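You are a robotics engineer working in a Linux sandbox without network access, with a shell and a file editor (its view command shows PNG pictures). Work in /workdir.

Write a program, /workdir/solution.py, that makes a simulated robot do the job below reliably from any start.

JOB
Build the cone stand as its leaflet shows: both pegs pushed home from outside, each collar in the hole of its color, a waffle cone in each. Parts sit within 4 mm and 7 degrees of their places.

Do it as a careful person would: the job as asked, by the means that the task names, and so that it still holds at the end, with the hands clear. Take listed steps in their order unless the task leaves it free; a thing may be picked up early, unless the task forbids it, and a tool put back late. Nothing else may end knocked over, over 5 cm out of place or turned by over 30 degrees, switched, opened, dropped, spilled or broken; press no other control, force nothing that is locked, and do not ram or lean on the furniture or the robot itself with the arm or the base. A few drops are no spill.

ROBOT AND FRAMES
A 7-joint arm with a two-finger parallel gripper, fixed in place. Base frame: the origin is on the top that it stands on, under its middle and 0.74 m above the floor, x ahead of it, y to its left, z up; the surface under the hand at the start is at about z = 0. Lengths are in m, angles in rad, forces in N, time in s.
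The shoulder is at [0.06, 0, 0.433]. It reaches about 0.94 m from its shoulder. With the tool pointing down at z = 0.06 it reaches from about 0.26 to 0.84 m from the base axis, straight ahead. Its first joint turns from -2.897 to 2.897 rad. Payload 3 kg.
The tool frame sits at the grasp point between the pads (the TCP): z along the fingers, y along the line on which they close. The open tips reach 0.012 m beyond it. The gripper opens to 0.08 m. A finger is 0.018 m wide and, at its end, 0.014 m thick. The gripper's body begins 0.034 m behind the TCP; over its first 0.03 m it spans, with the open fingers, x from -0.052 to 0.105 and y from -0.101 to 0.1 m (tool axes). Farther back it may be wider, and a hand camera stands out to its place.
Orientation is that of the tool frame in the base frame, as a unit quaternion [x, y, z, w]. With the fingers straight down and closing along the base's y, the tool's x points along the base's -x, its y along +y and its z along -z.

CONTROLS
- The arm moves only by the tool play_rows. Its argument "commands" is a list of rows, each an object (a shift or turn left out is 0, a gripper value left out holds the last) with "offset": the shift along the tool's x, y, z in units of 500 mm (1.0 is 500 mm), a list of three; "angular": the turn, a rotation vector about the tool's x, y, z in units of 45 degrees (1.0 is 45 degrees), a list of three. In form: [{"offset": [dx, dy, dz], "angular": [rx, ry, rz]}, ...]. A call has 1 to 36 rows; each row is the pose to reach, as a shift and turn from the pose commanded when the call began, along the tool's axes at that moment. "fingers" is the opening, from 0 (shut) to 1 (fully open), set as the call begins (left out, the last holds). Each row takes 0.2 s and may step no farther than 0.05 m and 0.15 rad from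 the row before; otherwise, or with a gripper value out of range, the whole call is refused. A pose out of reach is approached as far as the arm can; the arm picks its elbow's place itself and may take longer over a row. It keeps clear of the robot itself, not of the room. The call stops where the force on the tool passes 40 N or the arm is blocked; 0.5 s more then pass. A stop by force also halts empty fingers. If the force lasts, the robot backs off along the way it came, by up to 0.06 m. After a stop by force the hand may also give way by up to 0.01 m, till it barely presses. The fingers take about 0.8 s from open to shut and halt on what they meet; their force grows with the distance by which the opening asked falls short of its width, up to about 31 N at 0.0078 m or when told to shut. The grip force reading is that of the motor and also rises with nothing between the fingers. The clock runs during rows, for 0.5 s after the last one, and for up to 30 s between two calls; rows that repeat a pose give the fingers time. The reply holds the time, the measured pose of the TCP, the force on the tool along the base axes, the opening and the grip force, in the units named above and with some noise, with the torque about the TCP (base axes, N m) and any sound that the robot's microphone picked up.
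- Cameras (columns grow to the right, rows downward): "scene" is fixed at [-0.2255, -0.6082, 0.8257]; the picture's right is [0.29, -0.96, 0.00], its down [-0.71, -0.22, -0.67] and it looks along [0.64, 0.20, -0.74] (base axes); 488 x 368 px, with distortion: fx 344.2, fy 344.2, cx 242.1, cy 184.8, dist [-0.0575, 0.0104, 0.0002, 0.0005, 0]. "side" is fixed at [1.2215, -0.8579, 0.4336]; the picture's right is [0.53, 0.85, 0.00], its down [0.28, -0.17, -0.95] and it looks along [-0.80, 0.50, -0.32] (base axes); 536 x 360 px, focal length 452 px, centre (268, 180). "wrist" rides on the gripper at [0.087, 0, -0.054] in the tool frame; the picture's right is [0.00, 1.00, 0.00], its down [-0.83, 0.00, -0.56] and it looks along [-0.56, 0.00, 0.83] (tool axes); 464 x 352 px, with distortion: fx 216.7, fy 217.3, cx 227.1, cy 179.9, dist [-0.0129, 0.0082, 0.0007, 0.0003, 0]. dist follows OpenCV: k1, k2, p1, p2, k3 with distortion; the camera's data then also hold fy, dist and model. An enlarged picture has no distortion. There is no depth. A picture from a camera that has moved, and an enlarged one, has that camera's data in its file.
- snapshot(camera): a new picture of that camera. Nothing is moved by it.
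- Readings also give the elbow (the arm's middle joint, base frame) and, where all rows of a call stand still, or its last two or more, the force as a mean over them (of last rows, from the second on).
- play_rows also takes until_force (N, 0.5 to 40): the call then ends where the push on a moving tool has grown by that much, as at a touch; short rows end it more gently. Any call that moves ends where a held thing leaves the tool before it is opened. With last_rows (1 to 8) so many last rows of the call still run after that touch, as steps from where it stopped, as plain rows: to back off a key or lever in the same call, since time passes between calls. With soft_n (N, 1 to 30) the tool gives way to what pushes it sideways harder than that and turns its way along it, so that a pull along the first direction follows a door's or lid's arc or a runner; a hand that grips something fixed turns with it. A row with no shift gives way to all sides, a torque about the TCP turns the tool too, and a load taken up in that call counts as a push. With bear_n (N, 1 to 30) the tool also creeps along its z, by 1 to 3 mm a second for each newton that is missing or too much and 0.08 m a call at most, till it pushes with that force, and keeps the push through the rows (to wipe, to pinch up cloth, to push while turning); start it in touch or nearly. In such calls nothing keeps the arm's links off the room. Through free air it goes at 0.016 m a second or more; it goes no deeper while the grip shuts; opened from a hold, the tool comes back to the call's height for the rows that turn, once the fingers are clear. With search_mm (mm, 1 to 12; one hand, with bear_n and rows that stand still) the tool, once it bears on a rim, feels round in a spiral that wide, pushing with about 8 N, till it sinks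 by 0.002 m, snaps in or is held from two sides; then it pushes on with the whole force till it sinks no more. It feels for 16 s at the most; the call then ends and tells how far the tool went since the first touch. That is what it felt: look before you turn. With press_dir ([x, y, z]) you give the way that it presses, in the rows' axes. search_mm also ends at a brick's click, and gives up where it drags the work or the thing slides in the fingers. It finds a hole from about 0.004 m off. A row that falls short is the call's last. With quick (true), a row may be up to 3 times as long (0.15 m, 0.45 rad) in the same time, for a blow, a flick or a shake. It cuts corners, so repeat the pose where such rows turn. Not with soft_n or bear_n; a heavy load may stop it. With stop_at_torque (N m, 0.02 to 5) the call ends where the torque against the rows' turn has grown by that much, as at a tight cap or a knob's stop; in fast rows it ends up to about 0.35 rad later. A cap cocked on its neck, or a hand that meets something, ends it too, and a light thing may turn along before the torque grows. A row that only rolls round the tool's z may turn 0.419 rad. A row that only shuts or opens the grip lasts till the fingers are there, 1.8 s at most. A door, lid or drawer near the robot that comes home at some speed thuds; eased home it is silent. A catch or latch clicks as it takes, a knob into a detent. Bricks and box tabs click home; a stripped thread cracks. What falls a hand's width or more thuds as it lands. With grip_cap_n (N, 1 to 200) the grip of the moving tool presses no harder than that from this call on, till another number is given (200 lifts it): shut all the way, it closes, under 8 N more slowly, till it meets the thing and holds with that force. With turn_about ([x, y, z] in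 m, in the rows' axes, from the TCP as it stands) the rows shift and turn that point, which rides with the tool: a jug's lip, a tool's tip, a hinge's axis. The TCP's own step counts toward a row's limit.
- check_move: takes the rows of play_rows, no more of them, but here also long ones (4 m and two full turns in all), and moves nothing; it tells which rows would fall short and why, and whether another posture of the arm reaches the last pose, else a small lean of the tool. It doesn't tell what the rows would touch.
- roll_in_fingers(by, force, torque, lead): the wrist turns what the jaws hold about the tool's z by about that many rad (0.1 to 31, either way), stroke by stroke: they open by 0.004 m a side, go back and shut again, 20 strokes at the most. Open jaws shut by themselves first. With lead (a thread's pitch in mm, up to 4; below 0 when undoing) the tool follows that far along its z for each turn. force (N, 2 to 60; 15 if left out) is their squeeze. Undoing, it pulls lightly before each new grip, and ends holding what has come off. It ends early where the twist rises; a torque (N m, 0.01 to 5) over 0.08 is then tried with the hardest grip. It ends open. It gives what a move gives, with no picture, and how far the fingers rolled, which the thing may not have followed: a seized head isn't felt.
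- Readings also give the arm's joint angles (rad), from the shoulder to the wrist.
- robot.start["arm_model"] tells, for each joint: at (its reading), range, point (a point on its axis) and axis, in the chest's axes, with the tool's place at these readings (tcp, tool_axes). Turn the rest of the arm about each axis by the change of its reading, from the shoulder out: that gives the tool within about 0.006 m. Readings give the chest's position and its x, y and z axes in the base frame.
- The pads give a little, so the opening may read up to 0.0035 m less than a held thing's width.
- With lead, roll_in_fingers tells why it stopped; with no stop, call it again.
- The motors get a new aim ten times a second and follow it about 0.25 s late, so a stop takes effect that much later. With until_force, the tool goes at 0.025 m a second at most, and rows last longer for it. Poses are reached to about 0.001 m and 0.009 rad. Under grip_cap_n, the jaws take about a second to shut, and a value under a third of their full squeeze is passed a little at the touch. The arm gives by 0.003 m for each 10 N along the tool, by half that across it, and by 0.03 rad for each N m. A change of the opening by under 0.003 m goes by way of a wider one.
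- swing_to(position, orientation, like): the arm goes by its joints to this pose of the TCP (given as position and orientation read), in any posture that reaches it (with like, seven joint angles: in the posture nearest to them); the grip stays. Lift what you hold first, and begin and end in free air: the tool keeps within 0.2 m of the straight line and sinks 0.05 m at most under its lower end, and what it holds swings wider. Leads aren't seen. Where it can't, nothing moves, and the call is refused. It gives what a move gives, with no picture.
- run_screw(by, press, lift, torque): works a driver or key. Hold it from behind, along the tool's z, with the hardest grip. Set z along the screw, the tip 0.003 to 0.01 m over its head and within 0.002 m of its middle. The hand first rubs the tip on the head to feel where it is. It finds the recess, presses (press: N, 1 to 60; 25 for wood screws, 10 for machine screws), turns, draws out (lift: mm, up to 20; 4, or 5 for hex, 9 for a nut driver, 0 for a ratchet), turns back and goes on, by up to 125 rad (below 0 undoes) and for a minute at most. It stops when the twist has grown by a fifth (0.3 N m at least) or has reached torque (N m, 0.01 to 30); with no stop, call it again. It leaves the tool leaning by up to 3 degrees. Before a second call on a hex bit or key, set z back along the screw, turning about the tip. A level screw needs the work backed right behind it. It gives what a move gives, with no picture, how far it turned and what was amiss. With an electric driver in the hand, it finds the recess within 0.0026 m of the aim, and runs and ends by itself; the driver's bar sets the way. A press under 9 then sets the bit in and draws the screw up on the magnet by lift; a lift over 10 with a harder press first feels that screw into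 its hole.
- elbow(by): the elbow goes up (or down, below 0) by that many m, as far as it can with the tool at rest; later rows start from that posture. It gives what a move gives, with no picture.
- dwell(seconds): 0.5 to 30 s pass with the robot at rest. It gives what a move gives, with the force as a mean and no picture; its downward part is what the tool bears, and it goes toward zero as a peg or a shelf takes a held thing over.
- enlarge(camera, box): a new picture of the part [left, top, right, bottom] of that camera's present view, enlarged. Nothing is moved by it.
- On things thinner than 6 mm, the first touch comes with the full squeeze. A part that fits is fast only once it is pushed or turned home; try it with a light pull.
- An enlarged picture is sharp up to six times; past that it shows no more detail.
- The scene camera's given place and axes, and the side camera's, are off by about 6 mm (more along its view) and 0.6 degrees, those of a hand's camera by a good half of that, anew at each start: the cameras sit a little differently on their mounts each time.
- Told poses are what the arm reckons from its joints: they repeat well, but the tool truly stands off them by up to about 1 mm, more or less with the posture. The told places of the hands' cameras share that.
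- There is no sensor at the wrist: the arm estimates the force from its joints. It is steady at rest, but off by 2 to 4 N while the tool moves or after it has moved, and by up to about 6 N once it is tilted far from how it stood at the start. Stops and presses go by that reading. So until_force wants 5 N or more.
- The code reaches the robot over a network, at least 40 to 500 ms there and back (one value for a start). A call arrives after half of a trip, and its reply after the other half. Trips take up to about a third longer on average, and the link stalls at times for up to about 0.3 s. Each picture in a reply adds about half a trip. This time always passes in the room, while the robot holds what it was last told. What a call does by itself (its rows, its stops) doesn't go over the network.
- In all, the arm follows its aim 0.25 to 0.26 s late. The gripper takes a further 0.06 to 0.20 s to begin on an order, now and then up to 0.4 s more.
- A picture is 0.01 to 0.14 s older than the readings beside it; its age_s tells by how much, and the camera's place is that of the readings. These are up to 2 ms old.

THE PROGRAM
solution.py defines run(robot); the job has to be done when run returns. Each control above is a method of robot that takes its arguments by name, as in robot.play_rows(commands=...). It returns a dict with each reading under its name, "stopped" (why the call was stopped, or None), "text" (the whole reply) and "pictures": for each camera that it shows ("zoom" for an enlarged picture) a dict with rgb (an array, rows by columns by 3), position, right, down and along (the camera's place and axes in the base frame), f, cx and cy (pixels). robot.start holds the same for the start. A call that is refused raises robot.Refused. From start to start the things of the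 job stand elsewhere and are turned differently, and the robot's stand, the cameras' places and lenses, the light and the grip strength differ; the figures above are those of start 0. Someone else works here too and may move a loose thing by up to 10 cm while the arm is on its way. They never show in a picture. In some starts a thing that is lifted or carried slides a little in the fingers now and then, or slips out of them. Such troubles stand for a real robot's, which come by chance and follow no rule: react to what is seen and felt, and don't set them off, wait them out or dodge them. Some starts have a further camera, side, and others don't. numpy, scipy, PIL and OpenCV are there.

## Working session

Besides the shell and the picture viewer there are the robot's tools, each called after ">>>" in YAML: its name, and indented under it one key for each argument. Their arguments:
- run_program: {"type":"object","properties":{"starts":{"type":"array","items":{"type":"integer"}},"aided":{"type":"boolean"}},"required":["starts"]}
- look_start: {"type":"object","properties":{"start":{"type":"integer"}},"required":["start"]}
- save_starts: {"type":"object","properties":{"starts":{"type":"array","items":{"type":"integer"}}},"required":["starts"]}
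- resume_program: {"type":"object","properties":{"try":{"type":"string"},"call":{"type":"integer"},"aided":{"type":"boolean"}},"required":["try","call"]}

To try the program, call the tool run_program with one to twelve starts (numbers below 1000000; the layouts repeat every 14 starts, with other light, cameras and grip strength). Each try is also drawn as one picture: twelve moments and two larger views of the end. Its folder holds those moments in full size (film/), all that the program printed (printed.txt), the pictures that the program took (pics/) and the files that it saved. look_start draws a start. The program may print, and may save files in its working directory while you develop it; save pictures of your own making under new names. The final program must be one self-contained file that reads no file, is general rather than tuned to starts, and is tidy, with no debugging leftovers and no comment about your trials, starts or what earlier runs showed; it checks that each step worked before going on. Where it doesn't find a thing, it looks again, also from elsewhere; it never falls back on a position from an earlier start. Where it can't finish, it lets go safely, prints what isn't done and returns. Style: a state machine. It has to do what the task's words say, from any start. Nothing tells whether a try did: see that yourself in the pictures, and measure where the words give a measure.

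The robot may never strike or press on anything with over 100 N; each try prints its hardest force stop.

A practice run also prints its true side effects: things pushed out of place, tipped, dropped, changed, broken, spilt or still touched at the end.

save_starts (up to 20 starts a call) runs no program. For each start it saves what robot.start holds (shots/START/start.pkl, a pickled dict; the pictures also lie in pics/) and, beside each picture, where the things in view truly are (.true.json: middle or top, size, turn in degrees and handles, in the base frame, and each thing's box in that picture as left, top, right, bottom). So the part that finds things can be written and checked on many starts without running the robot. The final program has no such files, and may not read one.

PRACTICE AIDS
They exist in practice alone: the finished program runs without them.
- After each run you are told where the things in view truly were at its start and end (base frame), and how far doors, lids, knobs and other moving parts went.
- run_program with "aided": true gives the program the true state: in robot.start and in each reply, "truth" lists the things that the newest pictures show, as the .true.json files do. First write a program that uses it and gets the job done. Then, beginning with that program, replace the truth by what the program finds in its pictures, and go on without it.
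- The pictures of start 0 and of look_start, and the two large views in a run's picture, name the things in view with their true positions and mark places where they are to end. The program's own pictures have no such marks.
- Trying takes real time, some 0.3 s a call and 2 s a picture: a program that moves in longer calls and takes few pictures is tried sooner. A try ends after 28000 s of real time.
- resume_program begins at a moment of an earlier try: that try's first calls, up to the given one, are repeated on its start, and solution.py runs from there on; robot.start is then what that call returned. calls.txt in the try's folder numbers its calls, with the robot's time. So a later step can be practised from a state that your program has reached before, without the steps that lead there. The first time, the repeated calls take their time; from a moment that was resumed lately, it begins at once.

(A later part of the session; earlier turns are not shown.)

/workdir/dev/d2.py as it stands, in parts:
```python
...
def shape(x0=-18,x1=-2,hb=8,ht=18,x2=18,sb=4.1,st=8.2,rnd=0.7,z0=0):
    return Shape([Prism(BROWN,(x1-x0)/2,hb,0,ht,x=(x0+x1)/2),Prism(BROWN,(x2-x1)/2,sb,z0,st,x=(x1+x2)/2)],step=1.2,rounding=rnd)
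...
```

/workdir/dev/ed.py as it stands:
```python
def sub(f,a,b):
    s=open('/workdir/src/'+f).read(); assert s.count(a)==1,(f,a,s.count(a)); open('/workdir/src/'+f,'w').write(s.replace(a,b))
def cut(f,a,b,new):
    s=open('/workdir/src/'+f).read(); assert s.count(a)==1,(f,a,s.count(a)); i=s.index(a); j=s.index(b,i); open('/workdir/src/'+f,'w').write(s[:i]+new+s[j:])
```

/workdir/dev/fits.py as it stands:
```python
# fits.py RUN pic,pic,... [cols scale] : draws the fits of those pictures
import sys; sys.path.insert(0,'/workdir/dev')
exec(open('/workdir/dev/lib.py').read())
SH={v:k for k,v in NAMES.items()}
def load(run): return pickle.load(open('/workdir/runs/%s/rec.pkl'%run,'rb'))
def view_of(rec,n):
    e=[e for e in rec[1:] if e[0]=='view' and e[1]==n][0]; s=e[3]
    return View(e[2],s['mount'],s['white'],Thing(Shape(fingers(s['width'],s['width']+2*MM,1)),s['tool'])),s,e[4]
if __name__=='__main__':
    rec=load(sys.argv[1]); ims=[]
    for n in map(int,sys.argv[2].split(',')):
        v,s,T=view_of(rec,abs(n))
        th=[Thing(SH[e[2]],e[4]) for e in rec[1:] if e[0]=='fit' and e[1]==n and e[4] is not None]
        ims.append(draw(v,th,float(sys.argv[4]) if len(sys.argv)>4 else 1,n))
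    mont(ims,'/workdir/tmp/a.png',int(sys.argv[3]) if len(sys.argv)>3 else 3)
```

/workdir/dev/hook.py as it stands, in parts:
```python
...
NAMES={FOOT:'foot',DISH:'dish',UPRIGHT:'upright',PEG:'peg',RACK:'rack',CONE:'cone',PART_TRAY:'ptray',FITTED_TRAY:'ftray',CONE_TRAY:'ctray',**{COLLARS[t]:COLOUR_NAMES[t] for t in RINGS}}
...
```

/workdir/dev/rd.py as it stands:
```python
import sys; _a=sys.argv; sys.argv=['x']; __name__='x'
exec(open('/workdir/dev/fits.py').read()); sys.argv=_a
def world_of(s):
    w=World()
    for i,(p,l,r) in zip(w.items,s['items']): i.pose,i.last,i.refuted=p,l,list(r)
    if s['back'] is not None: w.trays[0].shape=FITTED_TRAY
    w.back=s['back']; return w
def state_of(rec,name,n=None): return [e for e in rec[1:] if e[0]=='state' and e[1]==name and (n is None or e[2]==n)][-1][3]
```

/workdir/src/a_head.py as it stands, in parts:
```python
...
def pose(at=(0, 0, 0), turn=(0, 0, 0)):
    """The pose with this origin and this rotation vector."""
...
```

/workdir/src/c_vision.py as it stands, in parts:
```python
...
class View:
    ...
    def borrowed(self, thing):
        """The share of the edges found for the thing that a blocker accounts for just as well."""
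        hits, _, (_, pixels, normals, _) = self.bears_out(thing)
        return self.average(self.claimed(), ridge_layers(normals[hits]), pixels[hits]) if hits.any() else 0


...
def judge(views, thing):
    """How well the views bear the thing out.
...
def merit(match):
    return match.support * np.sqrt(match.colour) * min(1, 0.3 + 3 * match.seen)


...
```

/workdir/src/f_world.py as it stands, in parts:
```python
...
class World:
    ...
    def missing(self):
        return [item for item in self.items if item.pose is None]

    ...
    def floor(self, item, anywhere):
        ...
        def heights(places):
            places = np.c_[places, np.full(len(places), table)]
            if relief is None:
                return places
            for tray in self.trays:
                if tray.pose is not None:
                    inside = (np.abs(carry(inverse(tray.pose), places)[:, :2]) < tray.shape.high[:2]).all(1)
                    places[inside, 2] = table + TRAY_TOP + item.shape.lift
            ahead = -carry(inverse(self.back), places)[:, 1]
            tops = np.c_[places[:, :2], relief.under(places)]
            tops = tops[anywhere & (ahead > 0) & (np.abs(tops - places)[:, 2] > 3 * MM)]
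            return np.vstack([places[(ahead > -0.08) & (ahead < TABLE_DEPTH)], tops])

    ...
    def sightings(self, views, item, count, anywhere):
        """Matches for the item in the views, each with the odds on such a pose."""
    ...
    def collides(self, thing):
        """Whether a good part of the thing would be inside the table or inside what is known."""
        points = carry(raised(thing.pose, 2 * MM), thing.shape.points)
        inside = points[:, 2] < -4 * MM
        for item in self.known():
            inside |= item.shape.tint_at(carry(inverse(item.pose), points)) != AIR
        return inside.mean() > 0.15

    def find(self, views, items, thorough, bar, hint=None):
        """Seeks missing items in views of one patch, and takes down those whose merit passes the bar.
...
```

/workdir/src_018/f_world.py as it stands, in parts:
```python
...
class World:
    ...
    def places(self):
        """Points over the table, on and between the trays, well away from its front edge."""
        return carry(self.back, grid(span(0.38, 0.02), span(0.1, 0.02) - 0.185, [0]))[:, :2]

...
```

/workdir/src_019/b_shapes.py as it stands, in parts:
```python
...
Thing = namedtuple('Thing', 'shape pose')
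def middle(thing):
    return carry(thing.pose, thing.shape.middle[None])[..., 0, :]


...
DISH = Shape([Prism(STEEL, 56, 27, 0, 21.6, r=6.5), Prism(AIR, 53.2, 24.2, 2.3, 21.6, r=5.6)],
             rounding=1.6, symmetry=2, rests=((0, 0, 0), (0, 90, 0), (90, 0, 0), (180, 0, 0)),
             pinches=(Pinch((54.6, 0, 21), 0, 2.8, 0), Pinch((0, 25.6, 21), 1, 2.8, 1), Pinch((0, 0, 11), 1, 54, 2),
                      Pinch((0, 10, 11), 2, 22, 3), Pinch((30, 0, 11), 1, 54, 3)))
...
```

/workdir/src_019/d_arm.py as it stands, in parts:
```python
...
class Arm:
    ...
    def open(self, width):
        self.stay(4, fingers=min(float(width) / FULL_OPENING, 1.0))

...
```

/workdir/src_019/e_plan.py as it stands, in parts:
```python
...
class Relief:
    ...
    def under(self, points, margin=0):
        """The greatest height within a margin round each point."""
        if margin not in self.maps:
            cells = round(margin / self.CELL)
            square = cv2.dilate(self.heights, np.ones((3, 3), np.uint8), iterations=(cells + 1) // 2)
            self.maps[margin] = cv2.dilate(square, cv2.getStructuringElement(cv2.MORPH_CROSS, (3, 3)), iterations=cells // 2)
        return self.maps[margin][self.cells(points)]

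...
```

```bash
cd /workdir; python3 - <<'EOF'
exec(open('/workdir/dev/ed.py').read())
sub('f_world.py','''            tops = np.c_[places[:, :2], relief.under(places)]
''','''            tops = np.c_[places[:, :2], relief.under(places, 0.4 * np.median(item.shape.high - item.shape.low))]
''')
EOF
python3 dev/f3.py 019_start12 40,41; cat > dev/f5.py <<'EOF'
exec(open('/workdir/dev/rd.py').read())
rec=load(sys.argv[1]); V=[view_of(rec,int(n)) for n in sys.argv[2].split(',')]; views=[v[0] for v in V]; s=V[0][1]
w=world_of(s); sh=SH[sys.argv[3]]; item=[i for i in w.missing() if i.shape is sh][0]
for m,o in w.sightings(views,item,2,False):
    th=Thing(sh,m.pose)
    print('  ',(middle(th)-s['drift'])*1e3,'yaw %.0f'%(np.degrees(np.arctan2(m.pose[1,0],m.pose[0,0]))),'odds',o,'sup %.2f col %.2f seen %.2f ev %.2f'%m[1:],'merits',['%.2f'%merit(judge([v],th)) for v in views],'bor %.2f'%np.mean([v.borrowed(th) for v in views]),w.collides(th))
EOF
python3 dev/f5.py 019_start12 16,17 dish; grep "found dish" runs/019_start12/dev.txt | head -2
```

```text
dish truth {((390, -323, 27), 172.0, 0), ((214, -387, 37), 1.0, 0)}
23.3 s
   [ 211.34 -385.74   37.4 ] tilt 0 yaw -1 odds 1.1 sup 0.67 col 0.70 seen 0.65 ev 0.84 merits ['0.53', '0.57'] bor 0.11
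   [ 258.8  -288.27   46.8 ] tilt 95 yaw -92 odds 1 sup 0.70 col 0.55 seen 0.46 ev 0.84 merits ['0.56', '0.52'] bor 0.88
   [ 215.27 -383.97   21.02] tilt 0 yaw 0 odds 1.1 sup 0.61 col 0.62 seen 0.59 ev 0.64 merits ['0.32', '0.64'] bor 0.07
   [ 212.6  -386.68   31.12] tilt 176 yaw 1 odds 1 sup 0.85 col 0.64 seen 0.33 ev 0.67 merits ['0.71', '0.62'] bor 0.10
   [ 313.6  -306.68   18.09] tilt 4 yaw 81 odds 1 sup 0.60 col 0.79 seen 0.56 ev 0.58 merits ['0.51', '0.54'] bor 0.85
   [ 314.85 -306.08   15.32] tilt 178 yaw 81 odds 1 sup 0.70 col 0.88 seen 0.36 ev 0.51 merits ['0.68', '0.61'] bor 0.88
   [ 213.98 -387.9    24.17] tilt 166 yaw 2 odds 1 sup 0.80 col 0.64 seen 0.30 ev 0.55 merits ['0.75', '0.51'] bor 0.05
 found (array([ 211.34, -385.74,   37.4 ]), 0) hints [] 23.8 s
   [  94.19 -320.14   20.66] yaw -2 odds 1.3 sup 0.71 col 0.87 seen 0.59 ev 0.86 merits ['0.61', '0.68'] bor 0.00 False
   [  91.43 -406.45   20.61] yaw -2 odds 1.3 sup 0.69 col 0.69 seen 0.69 ev 0.96 merits ['0.43', '0.72'] bor 0.00 False
   [  86.3  -319.8    20.71] yaw -2 odds 1.3 sup 0.59 col 0.81 seen 0.60 ev 0.61 merits ['0.41', '0.61'] bor 0.00 False
   [ 310.25 -303.45   10.76] yaw 74 odds 1.3 sup 0.26 col 0.77 seen 0.42 ev -0.11 merits ['0.22', '0.23'] bor 0.69 True
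   [ 126.45 -322.69   20.81] yaw 176 odds 1.3 sup 0.49 col 0.61 seen 0.61 ev 0.37 merits ['0.35', '0.39'] bor 0.00 False
     found dish [  93.8 -319.1   20.7] sup 0.75 col 0.83 seen 0.68 ERR [ 0.2  1.9 -0.3] yaw 0.0 tilt 0.0/0
     found dish [  91.1 -405.4   20.6] sup 0.81 col 0.78 seen 0.71 ERR [-0.6  0.5 -0.4] yaw 0.0 tilt 0.0/0
```

```bash
cd /workdir; cat > dev/f6.py <<'EOF'
exec(open('/workdir/dev/rd.py').read())
rec=load(sys.argv[1]); V=[view_of(rec,int(n)) for n in sys.argv[2].split(',')]; views=[v[0] for v in V]; s=V[0][1]
w=world_of(s); c=w.collides
def c2(th):
    r=c(th); print('  ',NAMES[th.shape],(middle(th)-s['drift'])*1e3,r,'bor %.2f'%np.mean([v.borrowed(th) for v in views]),['%.2f'%merit(judge([v],th)) for v in views]); return r
w.collides=c2
H=w.find(views,w.missing(),False,0.47); print([NAMES[i.shape] for i in w.missing()],[(NAMES[h.shape],middle(h)*1e3) for h in H])
EOF
python3 dev/f6.py 019_start12 16,17
```

```text
   rack [ 218.55 -346.29   22.16] False bor 0.06 ['0.52', '0.57']
   dish [  94.19 -320.14   20.66] False bor 0.00 ['0.61', '0.68']
   upright [ 112.38 -231.48   75.65] False bor 0.28 ['0.50', '0.59']
   upright [  57.1  -230.29   75.72] False bor 0.13 ['0.60', '0.61']
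   dish [  86.3  -319.8    20.71] True bor 0.71 ['0.39', '0.53']
   dish [ 126.45 -322.69   20.81] True bor 0.67 ['0.32', '0.37']
   peg [  50.43 -480.52   19.05] False bor 0.00 ['0.58', '0.41']
   peg [ 117.28 -482.54   19.09] False bor 0.00 ['0.51', '0.55']
   dish [ 310.25 -303.45   10.76] True bor 0.69 ['0.22', '0.23']
['dish'] []
```

```bash
cd /workdir; cat >> dev/f6.py <<'EOF'
w=world_of(s); V=[view_of(rec,int(n)) for n in sys.argv[2].split(',')]; views=[v[0] for v in V]
item=w.missing()[0]
for k in range(2):
  for m,o in w.sightings(views,item,2,False): print(middle(Thing(item.shape,m.pose))*1e3,m[1:])
EOF
python3 dev/f6.py 019_start12 16,17 | tail -10; python3 dev/f5.py 019_start12 16,17 dish
```

```text
[  93.81 -319.09   20.66] (np.float64(0.7069306930693069), np.float32(0.87232035), 0.589622641509434, np.float64(0.8565))
[  91.05 -405.4    20.61] (np.float64(0.6910016977928692), np.float32(0.69288117), 0.6886792452830188, np.float64(0.9555))
[  85.92 -318.74   20.7 ] (np.float64(0.5949612403100775), np.float32(0.81331646), 0.6025943396226415, np.float64(0.615))
[ 309.87 -302.39   10.75] (np.float64(0.26170798898071623), np.float32(0.76710784), 0.4221698113207547, np.float64(-0.1095))
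[ 126.07 -321.63   20.8 ] (np.float64(0.4875239923224568), np.float32(0.6078632), 0.6084905660377359, np.float64(0.369))
[  93.81 -319.09   20.66] (np.float64(0.7069306930693069), np.float32(0.87232035), 0.589622641509434, np.float64(0.8565))
[  91.05 -405.4    20.61] (np.float64(0.6910016977928692), np.float32(0.69288117), 0.6886792452830188, np.float64(0.9555))
[  85.92 -318.74   20.7 ] (np.float64(0.5949612403100775), np.float32(0.81331646), 0.6025943396226415, np.float64(0.615))
[ 309.87 -302.39   10.75] (np.float64(0.26170798898071623), np.float32(0.76710784), 0.4221698113207547, np.float64(-0.1095))
[ 126.07 -321.63   20.8 ] (np.float64(0.4875239923224568), np.float32(0.6078632), 0.6084905660377359, np.float64(0.369))
   [  94.19 -320.14   20.66] yaw -2 odds 1.3 sup 0.71 col 0.87 seen 0.59 ev 0.86 merits ['0.61', '0.68'] bor 0.00 False
   [  91.43 -406.45   20.61] yaw -2 odds 1.3 sup 0.69 col 0.69 seen 0.69 ev 0.96 merits ['0.43', '0.72'] bor 0.00 False
   [  86.3  -319.8    20.71] yaw -2 odds 1.3 sup 0.59 col 0.81 seen 0.60 ev 0.61 merits ['0.41', '0.61'] bor 0.00 False
   [ 310.25 -303.45   10.76] yaw 74 odds 1.3 sup 0.26 col 0.77 seen 0.42 ev -0.11 merits ['0.22', '0.23'] bor 0.69 True
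   [ 126.45 -322.69   20.81] yaw 176 odds 1.3 sup 0.49 col 0.61 seen 0.61 ev 0.37 merits ['0.35', '0.39'] bor 0.00 False
```

```bash
cd /workdir; python3 dev/f6.py 019_start12 16,17 | head -12; sed -n '/def find(self/,$p' src/f_world.py | head -16
```

```text
   rack [ 218.55 -346.29   22.16] False bor 0.06 ['0.52', '0.57']
   dish [  94.19 -320.14   20.66] False bor 0.00 ['0.61', '0.68']
   upright [ 112.38 -231.48   75.65] False bor 0.28 ['0.50', '0.59']
   upright [  57.1  -230.29   75.72] False bor 0.13 ['0.60', '0.61']
   dish [  86.3  -319.8    20.71] True bor 0.71 ['0.39', '0.53']
   dish [ 126.45 -322.69   20.81] True bor 0.67 ['0.32', '0.37']
   peg [  50.43 -480.52   19.05] False bor 0.00 ['0.58', '0.41']
   peg [ 117.28 -482.54   19.09] False bor 0.00 ['0.51', '0.55']
   dish [ 310.25 -303.45   10.76] True bor 0.69 ['0.22', '0.23']
['dish'] []
[  93.81 -319.09   20.66] (np.float64(0.7069306930693069), np.float32(0.87232035), 0.589622641509434, np.float64(0.8565))
[  91.05 -405.4    20.61] (np.float64(0.6910016977928692), np.float32(0.69288117), 0.6886792452830188, np.float64(0.9555))
    def find(self, views, items, thorough, bar, hint=None):
        """Seeks missing items in views of one patch, and takes down those whose merit passes the bar.

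        If thorough, they may lie in any way, and in refuted poses.  Near a hint they may also lie askew.
        Gives the sightings that are worth a closer look, the best first.
        """
        found, hints, items = [], [], [item for item in items if item.pose is None]
        for shape, count in Counter(item.shape for item in items).items():
            item = next(item for item in items if item.shape is shape)
            matches = list(self.sightings(views, item, count, item.last is not None or thorough))
            matches += [(askew(views, hint), 0.95)] if hint else []
            found += [(odds ** 2 * match.evidence * np.sqrt(match.colour), odds, Thing(shape, match.pose))
                      for match, odds in matches if merit(match) > 0.2]
        for _, odds, thing in sorted(found, key=lambda entry: -entry[0]):
            item = next((item for item in items if item.shape is thing.shape and item.pose is None), None)
            if not item or any(norm(middle(thing) - middle(other)) < 30 * MM for other in hints
```

```bash
cd /workdir; cat > /tmp/g.py <<'EOF'
exec(open('/workdir/dev/rd.py').read())
rec=load('019_start12'); V=[view_of(rec,n) for n in (16,17)]; views=[v[0] for v in V]; s=V[0][1]
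w=world_of(s); S=w.sightings
def s2(views,item,count,anywhere):
    print(NAMES[item.shape],count,anywhere)
    for m,o in S(views,item,count,anywhere):
        if item.shape is DISH: print(middle(Thing(item.shape,m.pose))*1e3,'%.2f %.2f %.2f %.2f'%m[1:])
        yield m,o
w.sightings=s2
st=w.settle
def st2(i,f): print('settle',NAMES[i.shape],middle(Thing(i.shape,f))*1e3); st(i,f)
w.settle=st2
print([(NAMES[i.shape]) for i in w.missing()])
H=w.find(views,w.missing(),False,0.47)
EOF
python3 /tmp/g.py
```

```text
['dish', 'dish', 'upright', 'upright', 'rack', 'peg', 'peg']
dish 2 False
[  93.81 -319.09   20.66] 0.71 0.87 0.59 0.86
[  91.05 -405.4    20.61] 0.69 0.69 0.69 0.96
[  85.92 -318.74   20.7 ] 0.59 0.81 0.60 0.61
[ 309.87 -302.39   10.75] 0.26 0.77 0.42 -0.11
[ 126.07 -321.63   20.8 ] 0.49 0.61 0.61 0.37
upright 2 False
rack 1 False
peg 2 False
settle rack [ 218.17 -345.23   22.15]
settle dish [  93.81 -319.09   20.66]
settle upright [ 112.   -230.43   75.64]
settle upright [  56.73 -229.24   75.71]
settle peg [  50.05 -479.46   19.04]
settle peg [ 116.9  -481.48   19.08]
```

```bash
cd /workdir; sed -n '/def find(self/,$p' src/f_world.py | tail -17; cat >> /tmp/g.py <<'EOF'
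import builtins
w=world_of(s)
def sorted(x,key=None):
    r=builtins.sorted(x,key=key)
    for e in r[:8]: print(e[0],e[1],NAMES[e[2].shape],middle(e[2])*1e3)
    return r
c=w.collides
def c2(th):
    r=c(th); print('   collides',NAMES[th.shape],middle(th)*1e3,r); return r
w.collides=c2
H=w.find(views,w.missing()[:2],False,0.47); print(len(H),[i.pose is None for i in w.parts[:2]])
EOF
python3 /tmp/g.py | tail -12
```

```text
            found += [(odds ** 2 * match.evidence * np.sqrt(match.colour), odds, Thing(shape, match.pose))
                      for match, odds in matches if merit(match) > 0.2]
        for _, odds, thing in sorted(found, key=lambda entry: -entry[0]):
            item = next((item for item in items if item.shape is thing.shape and item.pose is None), None)
            if not item or any(norm(middle(thing) - middle(other)) < 30 * MM for other in hints
                               if other.shape is thing.shape):
                continue
            refuted = any(np.less(deviation(thing, wrong), MOVED).all() for wrong in item.refuted[:-1])
            self.single_out(views, item)
            if refuted and not thorough or self.collides(thing) or np.mean([v.borrowed(thing) for v in views]) > 0.5:
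                continue
            merits = [odds * merit(judge([view], thing)) for view in views]
            if min(merits) > 0.75 * bar and np.mean(merits) > bar:
                self.settle(item, thing.pose)
            elif max(merits) > 0.6 * bar:
                hints.append(thing)
        return hints
settle peg [  50.05 -479.46   19.04]
settle peg [ 116.9  -481.48   19.08]
1.3519234035015106 1.3 dish [  93.81 -319.09   20.66]
1.3441470229661467 1.3 dish [  91.05 -405.4    20.61]
0.9373280558735132 1.3 dish [  85.92 -318.74   20.7 ]
0.486201162275076 1.3 dish [ 126.07 -321.63   20.8 ]
-0.1620798522242904 1.3 dish [ 309.87 -302.39   10.75]
   collides dish [  93.81 -319.09   20.66] False
   collides dish [  85.92 -318.74   20.7 ] True
   collides dish [ 126.07 -321.63   20.8 ] True
   collides dish [ 309.87 -302.39   10.75] True
0 [False, True]
```

```bash
cd /workdir && cat dev/hook.py && cat dev/mk.sh && cat dev/f6.py && wc -l src/*
```

```text
# ======== development hook
import pickle, time, os, traceback
_LOG=open('dev.txt','w'); _REC=[]; _T0=time.process_time()
np.set_printoptions(suppress=True,linewidth=200,precision=1)
NAMES={FOOT:'foot',DISH:'dish',UPRIGHT:'upright',PEG:'peg',RACK:'rack',CONE:'cone',PART_TRAY:'ptray',FITTED_TRAY:'ftray',CONE_TRAY:'ctray',**{COLLARS[t]:COLOUR_NAMES[t] for t in RINGS}}
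SHAPES={v:k for k,v in NAMES.items()}
TNAMES={'slate foot':'foot','drip dish':'dish','upright':'upright','locking peg':'peg','cone rack':'rack','waffle cone':'cone','cone collar':'collar'}
def log(*a): print(*a,file=_LOG,flush=True)
class Spy:
    def __init__(s,robot): s.r=robot; s.n=0; s.start=robot.start; s.Refused=robot.Refused; s.truth=None; s.pics=0; s.old={}
    def __getattr__(s,name):
        def call(**kw):
            r=getattr(s.r,name)(**kw); s.n+=1
            if name=='enlarge':
                s.truth=r.get('truth'); s.pics+=1; s.pic=r['pictures']['zoom']
                for t in s.truth or ():
                    old=s.old.setdefault(t['name'],[]); c=np.array(t['centre'])
                    if s.pics>1 and not any(norm(c-o)<0.0035 for o in old): log('     TRUTH',t['name'],c*1e3,'yaw',t['yaw'],'tilt',t['tilt'])
                    if not any(norm(c-o)<0.0035 for o in old): old.append(c)
            else:
                extra=[l for l in r['text'].split('\n') if l.split(':')[0] not in ('clock','position','orientation','contact_force','moment','gripper_width','finger_force','joint angles','elbow','chest position','chest axes',"joints allow a turn about the tool's z of") and not l.startswith('mean force')]
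                o=' '.join('%s=%s'%(k[:5],'%.2f'%v if isinstance(v,float) else v) for k,v in kw.items() if k not in('commands','press_dir','like','orientation','position'))
                log('   #%d t%.0f'%(s.n,r['clock']),name if name!='play_rows' else len(kw['commands']),o or '',np.array(r['position'])*1e3,'F',np.array(r['contact_force']),'w%.1f'%(r['gripper_width']*1e3),'q357 %.1f %.1f %.1f %.1f'%tuple(np.array(r['joint angles'])[[2,4,5,6]]),('STOP '+str(r['stopped'])[:150]) if r['stopped'] else '',' | '.join(x[:170] for x in extra))
            return r
        return call
def _truth(B,thing):
    T=B.arm.robot.truth
    if not T or thing.pose is None: return ''
    n=NAMES[thing.shape]; n='collar' if thing.shape in COLLARS.values() else n
    C=[t for t in T if TNAMES.get(t['name'])==n]
    if not C: return ''
    m=middle(thing)-B.arm.drift; t=min(C,key=lambda t:norm(m-t['centre']))
    yaw=np.degrees(np.arctan2(thing.pose[1,0],thing.pose[0,0]))
    return 'ERR %s yaw %.1f tilt %.1f/%s'%((m-t['centre'])*1e3,(yaw-t['yaw']+90)%180-90,np.degrees(np.arccos(np.clip(thing.pose[2,2],-1,1))),t['tilt'])
_last={}
_judge=judge
def judge(views,thing):
    m=_judge(views,thing); _last[thing.pose.tobytes()]=m; return m
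def _m(item):
    m=_last.get(item.pose.tobytes()) if item.pose is not None else None
    return 'sup %.2f col %.2f seen %.2f'%m[1:4] if m else ''
def _state(B):
    w=B.world
    return dict(items=[(i.pose,i.last,i.refuted) for i in w.items],back=w.back,mount=B.mount,white=B.white,cal=B.calibrations,seat=B.arm.seat,drift=B.arm.drift,
        slot=SLOTS.index(B.slot) if B.slot else None,part=w.items.index(B.part) if B.part else None,move=tuple(B.move) if B.move else None,holding=B.holding,interim=B.interim,tool=B.arm.tool,width=B.arm.width,joints=B.arm.joints)
def _restore(B,s):
    w=B.world
    for i,(p,l,r) in zip(w.items,s['items']): i.pose,i.last,i.refuted=p,l,list(r)
    if s['back'] is not None: w.trays[0].shape=FITTED_TRAY
    w.back,B.mount,B.white,B.calibrations,B.arm.seat,B.arm.drift=s['back'],s['mount'],s['white'],s['cal'],s['seat'],s['drift']
    B.slot=None if s['slot'] is None else SLOTS[s['slot']]; B.part=None if s['part'] is None else w.items[s['part']]
    B.move=s['move'] and Move(*s['move']); B.holding,B.interim=s['holding'],s['interim']; B.arm.tool,B.arm.width,B.arm.joints=s['tool'],s['width'],s['joints']
def _wrap(B):
    R=B.arm.robot
    def state(name):
        f=getattr(B,name)
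        def g():
            _REC.append(('state',name,R.n,_state(B)))
            log('== %s #%d cpu%.0f %s%s'%(name,R.n,time.process_time()-_T0,B.slot.name if B.slot else '',' (interim)' if B.interim else ''))
            try: nxt=f()
            except Trouble as e: log('!! TROUBLE',e); raise
            if name=='plan' and B.move and nxt==B.inspect:
                a,b=B.part.pose@B.move.grasp,B.move.goal@B.move.grasp
                log('   plan',NAMES[B.part.shape],'interim' if B.interim else '','w%.0f'%(B.move.width*1e3),*['%s tilt %.0f cam %.0f'%(t[:3,3]*1e3,np.degrees(np.arccos(-t[2,2]*0.999999))*np.sign(t[2,0]),np.degrees(np.arctan2(t[1,0],t[0,0]))) for t in (a,b)])
            if name=='calibrate': log('   mount',B.mount[:3,3]*1e3,rotvec(B.mount)*1e3,'drift',B.arm.drift*1e3,'seat',B.arm.seat[:3,3]*1e3,_m(B.world.foot),_truth(B,B.world.foot))
            return nxt
        g.__name__=name; setattr(B,name,g)
    for n in 'search calibrate choose plan inspect pick lift carry align redirect set_aside insert release push_home check review recover give_up finish'.split(): state(n)
    look=B.look
    def look2(points):
        v=look(points); v.n=R.pics; _REC.append(('view',R.pics,dict(R.pic),_state(B),R.truth)); log('   pic %d #%d f%.0f'%(R.pics,R.n,v.f)); return v
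    B.look=look2
    confirm=B.world.confirm
    def confirm2(views,item,*a):
        before=item.pose; r=confirm(views,item,*a); _REC.append(('fit',views[-1].n,NAMES[item.shape],before,item.pose,r))
        log('     %s %s %s d %s %.1f %s'%(NAMES[item.shape],r,_m(item),(middle(item)-middle(Thing(item.shape,before)))*1e3,deviation(item,before)[1]/DEG,_truth(B,item))); return r
    B.world.confirm=confirm2
    find=B.world.find
    def find2(views,items,*a):
        H=find(views,items,*a); view=views[-1]
        for h in H[:3]:
            if any(i.pose is None and i.shape is h.shape for i in items): log('     hint',NAMES[h.shape],middle(h)*1e3,_truth(B,h))
        for i in items:
            if i.pose is not None: _REC.append(('fit',view.n,NAMES[i.shape],i.pose,i.pose,True)); log('     found',NAMES[i.shape],middle(i)*1e3,_m(i),_truth(B,i))
        log('     missing',[NAMES[i.shape] for i in items if i.pose is None]); return H
    B.world.find=find2
    disp=B.world.displaced
    def disp2(*a):
        r=disp(*a)
        if r: log('     DISPLACED')
        return r
    B.world.displaced=disp2
    fih=B.find_in_hand
    def fih2(view):
        before,g=B.part.pose,B.move.grasp; r=fih(view); d=inverse(B.move.grasp)@g; _REC.append(('fit',view.n,NAMES[B.part.shape],before,B.part.pose,r))
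        log('     in hand %s %s d %s %s %s'%(r,_m(B.part),d[:3,3]*1e3,rotvec(d)/DEG,_truth(B,B.part))); return r
    B.find_in_hand=fih2
def run(robot):
    R=Spy(robot); resumed=None
    if 'arm_model' not in robot.start:
        rec=pickle.load(open('/workdir/runs/%s/rec.pkl'%RESUME[0],'rb')); R.start=rec[0]; R.n=RESUME[1]
        resumed=[e for e in rec[1:] if e[0]=='state' and e[2]==RESUME[1] and (len(RESUME)<3 or e[1]==RESUME[2])][0]
    _REC.append({k:v for k,v in R.start.items()})
    B=Builder(R); _wrap(B)
    if resumed:
        _restore(B,resumed[3]); B.arm.reading=pose(-B.arm.drift)@B.arm.tool; first=[getattr(B,resumed[1])]; search=B.search
        def search2(): return (first.pop() if first else search)()
        search2.__name__='search'; B.search=search2
    try: B.build()
    except Exception: log(traceback.format_exc()); raise
    finally:
        pickle.dump(_REC,open('rec.pkl','wb'))
        if B.world.back is not None:
            for s in SLOTS:
                p=B.world.occupant(s)
                if p: d=deviation(p,B.world.base()@s.place); log('END',s.name,'%.1f mm %.1f deg'%(d[0]*1e3,d[1]/DEG))
        print('cpu %.0f calls %d pics %d'%(time.process_time()-_T0,R.n,R.pics))
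#!/bin/bash
# mk.sh [final | 'RESUME tuple']
cd /workdir
if [ "$1" = final ]; then cat src/*.py > solution.py; else (cat src/*.py dev/hook.py; echo "RESUME=${1:-None}") > solution.py; fi
python3 -m py_compile solution.py && wc -l solution.py
exec(open('/workdir/dev/rd.py').read())
rec=load(sys.argv[1]); V=[view_of(rec,int(n)) for n in sys.argv[2].split(',')]; views=[v[0] for v in V]; s=V[0][1]
w=world_of(s); c=w.collides
def c2(th):
    r=c(th); print('  ',NAMES[th.shape],(middle(th)-s['drift'])*1e3,r,'bor %.2f'%np.mean([v.borrowed(th) for v in views]),['%.2f'%merit(judge([v],th)) for v in views]); return r
w.collides=c2
H=w.find(views,w.missing(),False,0.47); print([NAMES[i.shape] for i in w.missing()],[(NAMES[h.shape],middle(h)*1e3) for h in H])
w=world_of(s); V=[view_of(rec,int(n)) for n in sys.argv[2].split(',')]; views=[v[0] for v in V]
item=w.missing()[0]
for k in range(2):
  for m,o in w.sightings(views,item,2,False): print(middle(Thing(item.shape,m.pose))*1e3,m[1:])
  114 src/a_head.py
  277 src/b_shapes.py
  357 src/c_vision.py
  179 src/d_arm.py
  243 src/e_plan.py
  246 src/f_world.py
  482 src/g_builder.py
 1898 total
```

```bash
cd /workdir && cat src/f_world*
```

```text
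# ---------------------------------------------------------------- the stand, and what is known of the table

class Slot:
    """A part's place in the stand.

    at and entry (the way from there to where it starts to go in) are in mm in the foot's frame.  The part
    rests on its supports and locks further parts in.  It is pressed so far past its place, and may be let
    go so far short of it.
    """

    def __init__(self, name, shape, at, entry, supports=(), locks=(), turn=0, press=1.5, short=2.5):
        self.name, self.shape, self.supports, self.locks = name, shape, supports, (*supports, *locks)
        self.place, self.entry = pose(np.array(at) * MM, (0, 0, turn)), np.array(entry) * MM
        self.press, self.short = press * MM, short * MM


def leaflet():
    """The slots in the order of the leaflet."""
    ends = {-1: 'left', 1: 'right'}
    dishes = [Slot(f'{end} dish', DISH, (s * RECESS_X, 0, 16), (0, 0, 15)) for s, end in ends.items()]
    uprights = {s: Slot(f'{end} upright', UPRIGHT, (s * SLOT_X, 0, 6), (0, 0, 25)) for s, end in ends.items()}
    rack = Slot('rack', RACK, (0, 0, 106), (0, 0, 37), list(uprights.values()), dishes)
    pegs = [Slot(f'{end} peg', PEG, (s * (SLOT_X + 2), 0, 114.2), (s * 26, 0, 0), [uprights[s]], [rack],
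                 turn=np.pi * (s > 0), press=0.5) for s, end in ends.items()]
    collars = [Slot(f'{COLOUR_NAMES[tint]} collar', COLLARS[tint], (x, 0, 106.5), (0, 0, 15), [rack], press=1)
               for tint, x in RINGS.items()]
    cones = [Slot(f'cone in the {collar.name}', CONE, (x, 0, 43), (0, 0, 90), [rack, collar],
                  press=-12, short=22)
             for collar, x in zip(collars, RINGS.values())]
    return dishes + list(uprights.values()) + [rack] + pegs + collars + cones


SLOTS = leaflet()
STEADY = np.array([1.5 * MM, 1.5 * MM, 0.3 * MM, 0.002, 0.002, 0.01])
SEATED = np.array([3 * MM, 3 * MM, 0.4 * MM, 0.02, 0.02, 0.05])
NUDGES = 1.5 * MM * grid((-1, 0, 1), (-1, 0, 1), [0])
MOVED = (5 * MM, 6 * DEG)
USUAL, IN_PLACE = 1.3, 1.7  # the odds on a part lying as it is laid out, and on its being where it was put
TABLE_DEPTH = 0.42          # before the line behind the trays


class Item:
    """A thing on the table: its pose (None while unknown), where it last was, and poses that proved wrong."""

    def __init__(self, shape):
        self.shape, self.pose, self.last, self.refuted = shape, None, None, []

    def lose(self):
        self.pose, self.last = None, self.pose
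        self.refuted.append(self.last)


class World:
    """The poses of the trays, the foot and the parts, kept up to date from views."""

    def __init__(self):
        self.trays, self.foot = [Item(PART_TRAY), Item(CONE_TRAY)], Item(FOOT)
        self.parts = [Item(slot.shape) for slot in SLOTS]
        self.items = self.trays + [self.foot] + self.parts
        self.back = None  # on the line behind the trays, with y toward the leaflet

    def known(self, *left_out):
        return [item for item in self.items if item.pose is not None and item not in left_out]

    def missing(self):
        return [item for item in self.items if item.pose is None]

    def base(self):
        """The foot's frame, with its y toward the leaflet."""
        return aligned(Thing(FOOT, self.foot.last if self.foot.pose is None else self.foot.pose), self.back)

    def occupant(self, slot):
        """The part that is at, or on its way into, the slot."""
        for part in self.known():
            if part.shape is slot.shape:
                shift, turn = deviation(part, self.base() @ slot.place)
                if shift < 28 * MM and turn < 30 * DEG:
                    return part
        return None

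    def goal(self, slot):
        """The slot's place, shifted along with its supports."""
        place, shifts = self.base() @ slot.place, []
        for support in slot.supports:
            part, frame = self.occupant(support), self.base() @ support.place
            if part:
                joint = np.clip(carry(inverse(frame), place[None, :3, 3]), part.shape.low, part.shape.high)
                shifts.append(carry(aligned(part, frame), joint)[0] - carry(frame, joint)[0])
        return pose(np.mean(shifts, 0) * (1, 1, 0)) @ place if shifts else place

    def filled(self, slot):
        part = self.occupant(slot)
        return part is not None and np.less(deviation(part, self.goal(slot)), (3.2 * MM, 5.5 * DEG)).all()

    def stands_out(self, slot):
        """How far the slot's part is short of home."""
        off = middle(self.occupant(slot)) - middle(Thing(slot.shape, self.goal(slot)))
        return off @ self.base()[:3, :3] @ unit(slot.entry)

    def built_on(self, slot):
        return any(slot in later.locks and self.occupant(later) for later in SLOTS)

    def built_in(self):
        return [part for part in map(self.occupant, SLOTS) if part]

    def settle(self, item, frame):
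        """Takes down a new pose; what is built on the foot goes along with it."""
        old = item.last if item.pose is None else item.pose
        if old is not None and len(item.shape.twins) > 1 and not item.shape.round:
            frame = aligned(Thing(item.shape, frame), old)
        if item is self.foot and self.back is not None:
            for part in self.built_in():
                part.pose = frame @ inverse(old) @ part.pose
        item.pose = frame

    def chart(self):
        """Draws the line behind the trays; the lips of both are on that side."""
        first, second = self.trays
        first.shape = FITTED_TRAY  # it was sought without its fittings, which the parts hide
        if first.pose[:3, 1] @ second.pose[:3, 1] < 0:
            second.pose = second.pose @ spin(2, np.pi)
        ends = [carry(tray.pose, tray.shape.high[None] * (0, 1, 0))[0] for tray in self.trays]
        along = unit((ends[1] - ends[0]) * (1, 1, 0))
        along *= np.sign(along @ first.pose[:3, 0])
        self.back = from_axes(np.mean(ends, 0), along, np.cross(UP, along), UP) @ pose((0, 5 * MM, 0))

    def floor(self, item, anywhere):
        """A function that gives places the heights at which the item is laid out, or else may lie anywhere."""
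        table = self.foot.pose[2, 3] if self.foot.pose is not None else 0.0
        relief = Relief(self.known(item), self.back) if item in self.parts else None

        def heights(places):
            places = np.c_[places, np.full(len(places), table)]
            if relief is None:
                return places
            for tray in self.trays:
                if tray.pose is not None:
                    inside = (np.abs(carry(inverse(tray.pose), places)[:, :2]) < tray.shape.high[:2]).all(1)
                    places[inside, 2] = table + TRAY_TOP + item.shape.lift
            ahead = -carry(inverse(self.back), places)[:, 1]
            tops = np.c_[places[:, :2], relief.under(places, 0.4 * np.median(item.shape.high - item.shape.low))]
            tops = tops[anywhere & (ahead > 0) & (np.abs(tops - places)[:, 2] > 3 * MM)]
            return np.vstack([places[(ahead > -0.08) & (ahead < TABLE_DEPTH)], tops])

        return heights

    def single_out(self, views, item):
        """Has the views reckon with everything else being in the item's way."""
        for view in views:
            view.blockers = self.known(item)

    def confirm(self, views, item, leeway, least=0.3):
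        """Fits the item again near its pose.  True if it is there, False if not, None if it is out of sight.

        A part of the stand is first tried in its very place, and in two views also askew.
        """
        self.single_out(views, item)
        slot = next((slot for slot in SLOTS if leeway is SEATED and self.occupant(slot) is item), None)
        start = item
        if slot and self.filled(slot):
            start = Thing(item.shape, aligned(Thing(item.shape, self.goal(slot)), item.pose))
        match = fit(views, start, leeway)
        if match.seen < 0.12:
            return None
        rivals = []
        if match.support < 0.8:
            rivals.append(fit(views, Thing(item.shape, locate(views, start, 12 * MM, 12 * DEG).pose), leeway))
        if slot and len(views) > 1 and match.support < 0.9:
            way = self.base()[:3, :3] @ unit(slot.entry)
            rivals += [fit(views, Thing(item.shape, pose(out * MM * way) @ near.pose), FREE, reaches=WIDE)
                       for near in [start] + rivals for out in (0, 5, 11)]
        for rival in rivals:
            match = rival if overturns(item.shape, rival, match) else match
        if leeway is LYING and match.support < 0.75:
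            thing = Thing(item.shape, match.pose)
            rival = max(nudged(views, thing, leeway, pose(middle(thing)), NUDGES), key=merit)
            match = rival if outdoes(rival, match) else match
        if merit(match) < least:
            return False
        self.settle(item, match.pose)
        return True

    def displaced(self, view, item):
        """Whether the view shows the item better at another place nearby."""
        self.single_out([view], item)
        match, centre = judge([view], item), middle(item) * (1, 1, 0)

        def floor(places):
            return np.pad(places[norm(places - centre[:2]) < 0.115], ((0, 0), (0, 1)))

        rivals = discover([view], item.shape, pose(-centre) @ item.pose, floor, 4) if match.support < 0.85 else ()
        return any(overturns(item.shape, rival, match) and view.borrowed(Thing(item.shape, rival.pose)) < 0.5
                   for rival in rivals)

    def sightings(self, views, item, count, anywhere):
        """Matches for the item in the views, each with the odds on such a pose."""
        shape, floor = item.shape, self.floor(item, anywhere)
        self.single_out(views, item)
        usual = USUAL if item.last is None else 1.1
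        found = [(match, usual if k == shape.usual else 1) for k, rest in enumerate(shape.rests)
                 if anywhere or k == shape.usual for match in discover(views, shape, rest, floor, count + 3)]
        if item.last is not None:
            found += [(fit(views, Thing(shape, self.goal(slot)), SEATED), IN_PLACE) for slot in SLOTS
                      if slot.shape is shape and deviation(Thing(shape, item.last), self.goal(slot))[0] < 30 * MM]
        for match, odds in found:
            if anywhere and item in self.parts and 0.15 < match.support < 0.8:
                leaning = fit(views, Thing(shape, match.pose), FREE, reaches=WIDE)
                match, odds = (leaning, 1) if overturns(shape, leaning, match) else (match, odds)
            yield match, odds

    def collides(self, thing):
        """Whether a good part of the thing would be inside the table or inside what is known."""
        points = carry(raised(thing.pose, 2 * MM), thing.shape.points)
        inside = points[:, 2] < -4 * MM
        for item in self.known():
            inside |= item.shape.tint_at(carry(inverse(item.pose), points)) != AIR
        return inside.mean() > 0.15

    def find(self, views, items, thorough, bar, hint=None):
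        """Seeks missing items in views of one patch, and takes down those whose merit passes the bar.

        If thorough, they may lie in any way, and in refuted poses.  Near a hint they may also lie askew.
        Gives the sightings that are worth a closer look, the best first.
        """
        found, hints, items = [], [], [item for item in items if item.pose is None]
        for shape, count in Counter(item.shape for item in items).items():
            item = next(item for item in items if item.shape is shape)
            matches = list(self.sightings(views, item, count, item.last is not None or thorough))
            matches += [(askew(views, hint), 0.95)] if hint else []
            found += [(odds ** 2 * match.evidence * np.sqrt(match.colour), odds, Thing(shape, match.pose))
                      for match, odds in matches if merit(match) > 0.2]
        for _, odds, thing in sorted(found, key=lambda entry: -entry[0]):
            item = next((item for item in items if item.shape is thing.shape and item.pose is None), None)
            if not item or any(norm(middle(thing) - middle(other)) < 30 * MM for other in hints
                               if other.shape is thing.shape):
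                continue
            refuted = any(np.less(deviation(thing, wrong), MOVED).all() for wrong in item.refuted[:-1])
            self.single_out(views, item)
            if refuted and not thorough or self.collides(thing) or np.mean([v.borrowed(thing) for v in views]) > 0.5:
                continue
            merits = [odds * merit(judge([view], thing)) for view in views]
            if min(merits) > 0.75 * bar and np.mean(merits) > bar:
                self.settle(item, thing.pose)
            elif max(merits) > 0.6 * bar:
                hints.append(thing)
        return hints
```

```bash
cd /workdir && cat dev/rd.py && sed -i 's/items=\[(i.pose,i.last,i.refuted) for i in w.items\]/items=[(i.pose,i.last,list(i.refuted)) for i in w.items]/' dev/hook.py && cat > /tmp/g2.py <<'E'
exec(open('/workdir/dev/rd.py').read())
rec=load('019_start12'); V=[view_of(rec,n) for n in (16,17)]; s=V[0][1]
w=world_of(s)
for i in w.missing(): print(NAMES[i.shape],[ (middle(Thing(i.shape,p))*1e3).round() for p in i.refuted]); i.refuted=i.refuted[:1]
views=[v[0] for v in V]
H=w.find(views,w.missing(),False,0.47); print([NAMES[i.shape] for i in w.missing()],[(NAMES[h.shape],middle(h)*1e3) for h in H])
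E
python3 /tmp/g2.py
```

```text
import sys; _a=sys.argv; sys.argv=['x']; __name__='x'
exec(open('/workdir/dev/fits.py').read()); sys.argv=_a
def world_of(s):
    w=World()
    for i,(p,l,r) in zip(w.items,s['items']): i.pose,i.last,i.refuted=p,l,list(r)
    if s['back'] is not None: w.trays[0].shape=FITTED_TRAY
    w.back=s['back']; return w
def state_of(rec,name,n=None): return [e for e in rec[1:] if e[0]=='state' and e[1]==name and (n is None or e[2]==n)][-1][3]
dish []
dish [array([  91., -407.,   21.]), array([ 148., -385.,   66.]), array([ 214., -391.,   21.]), array([ 214., -391.,   21.]), array([ 213., -392.,   21.])]
upright []
upright []
rack []
peg []
peg []
[] []
```

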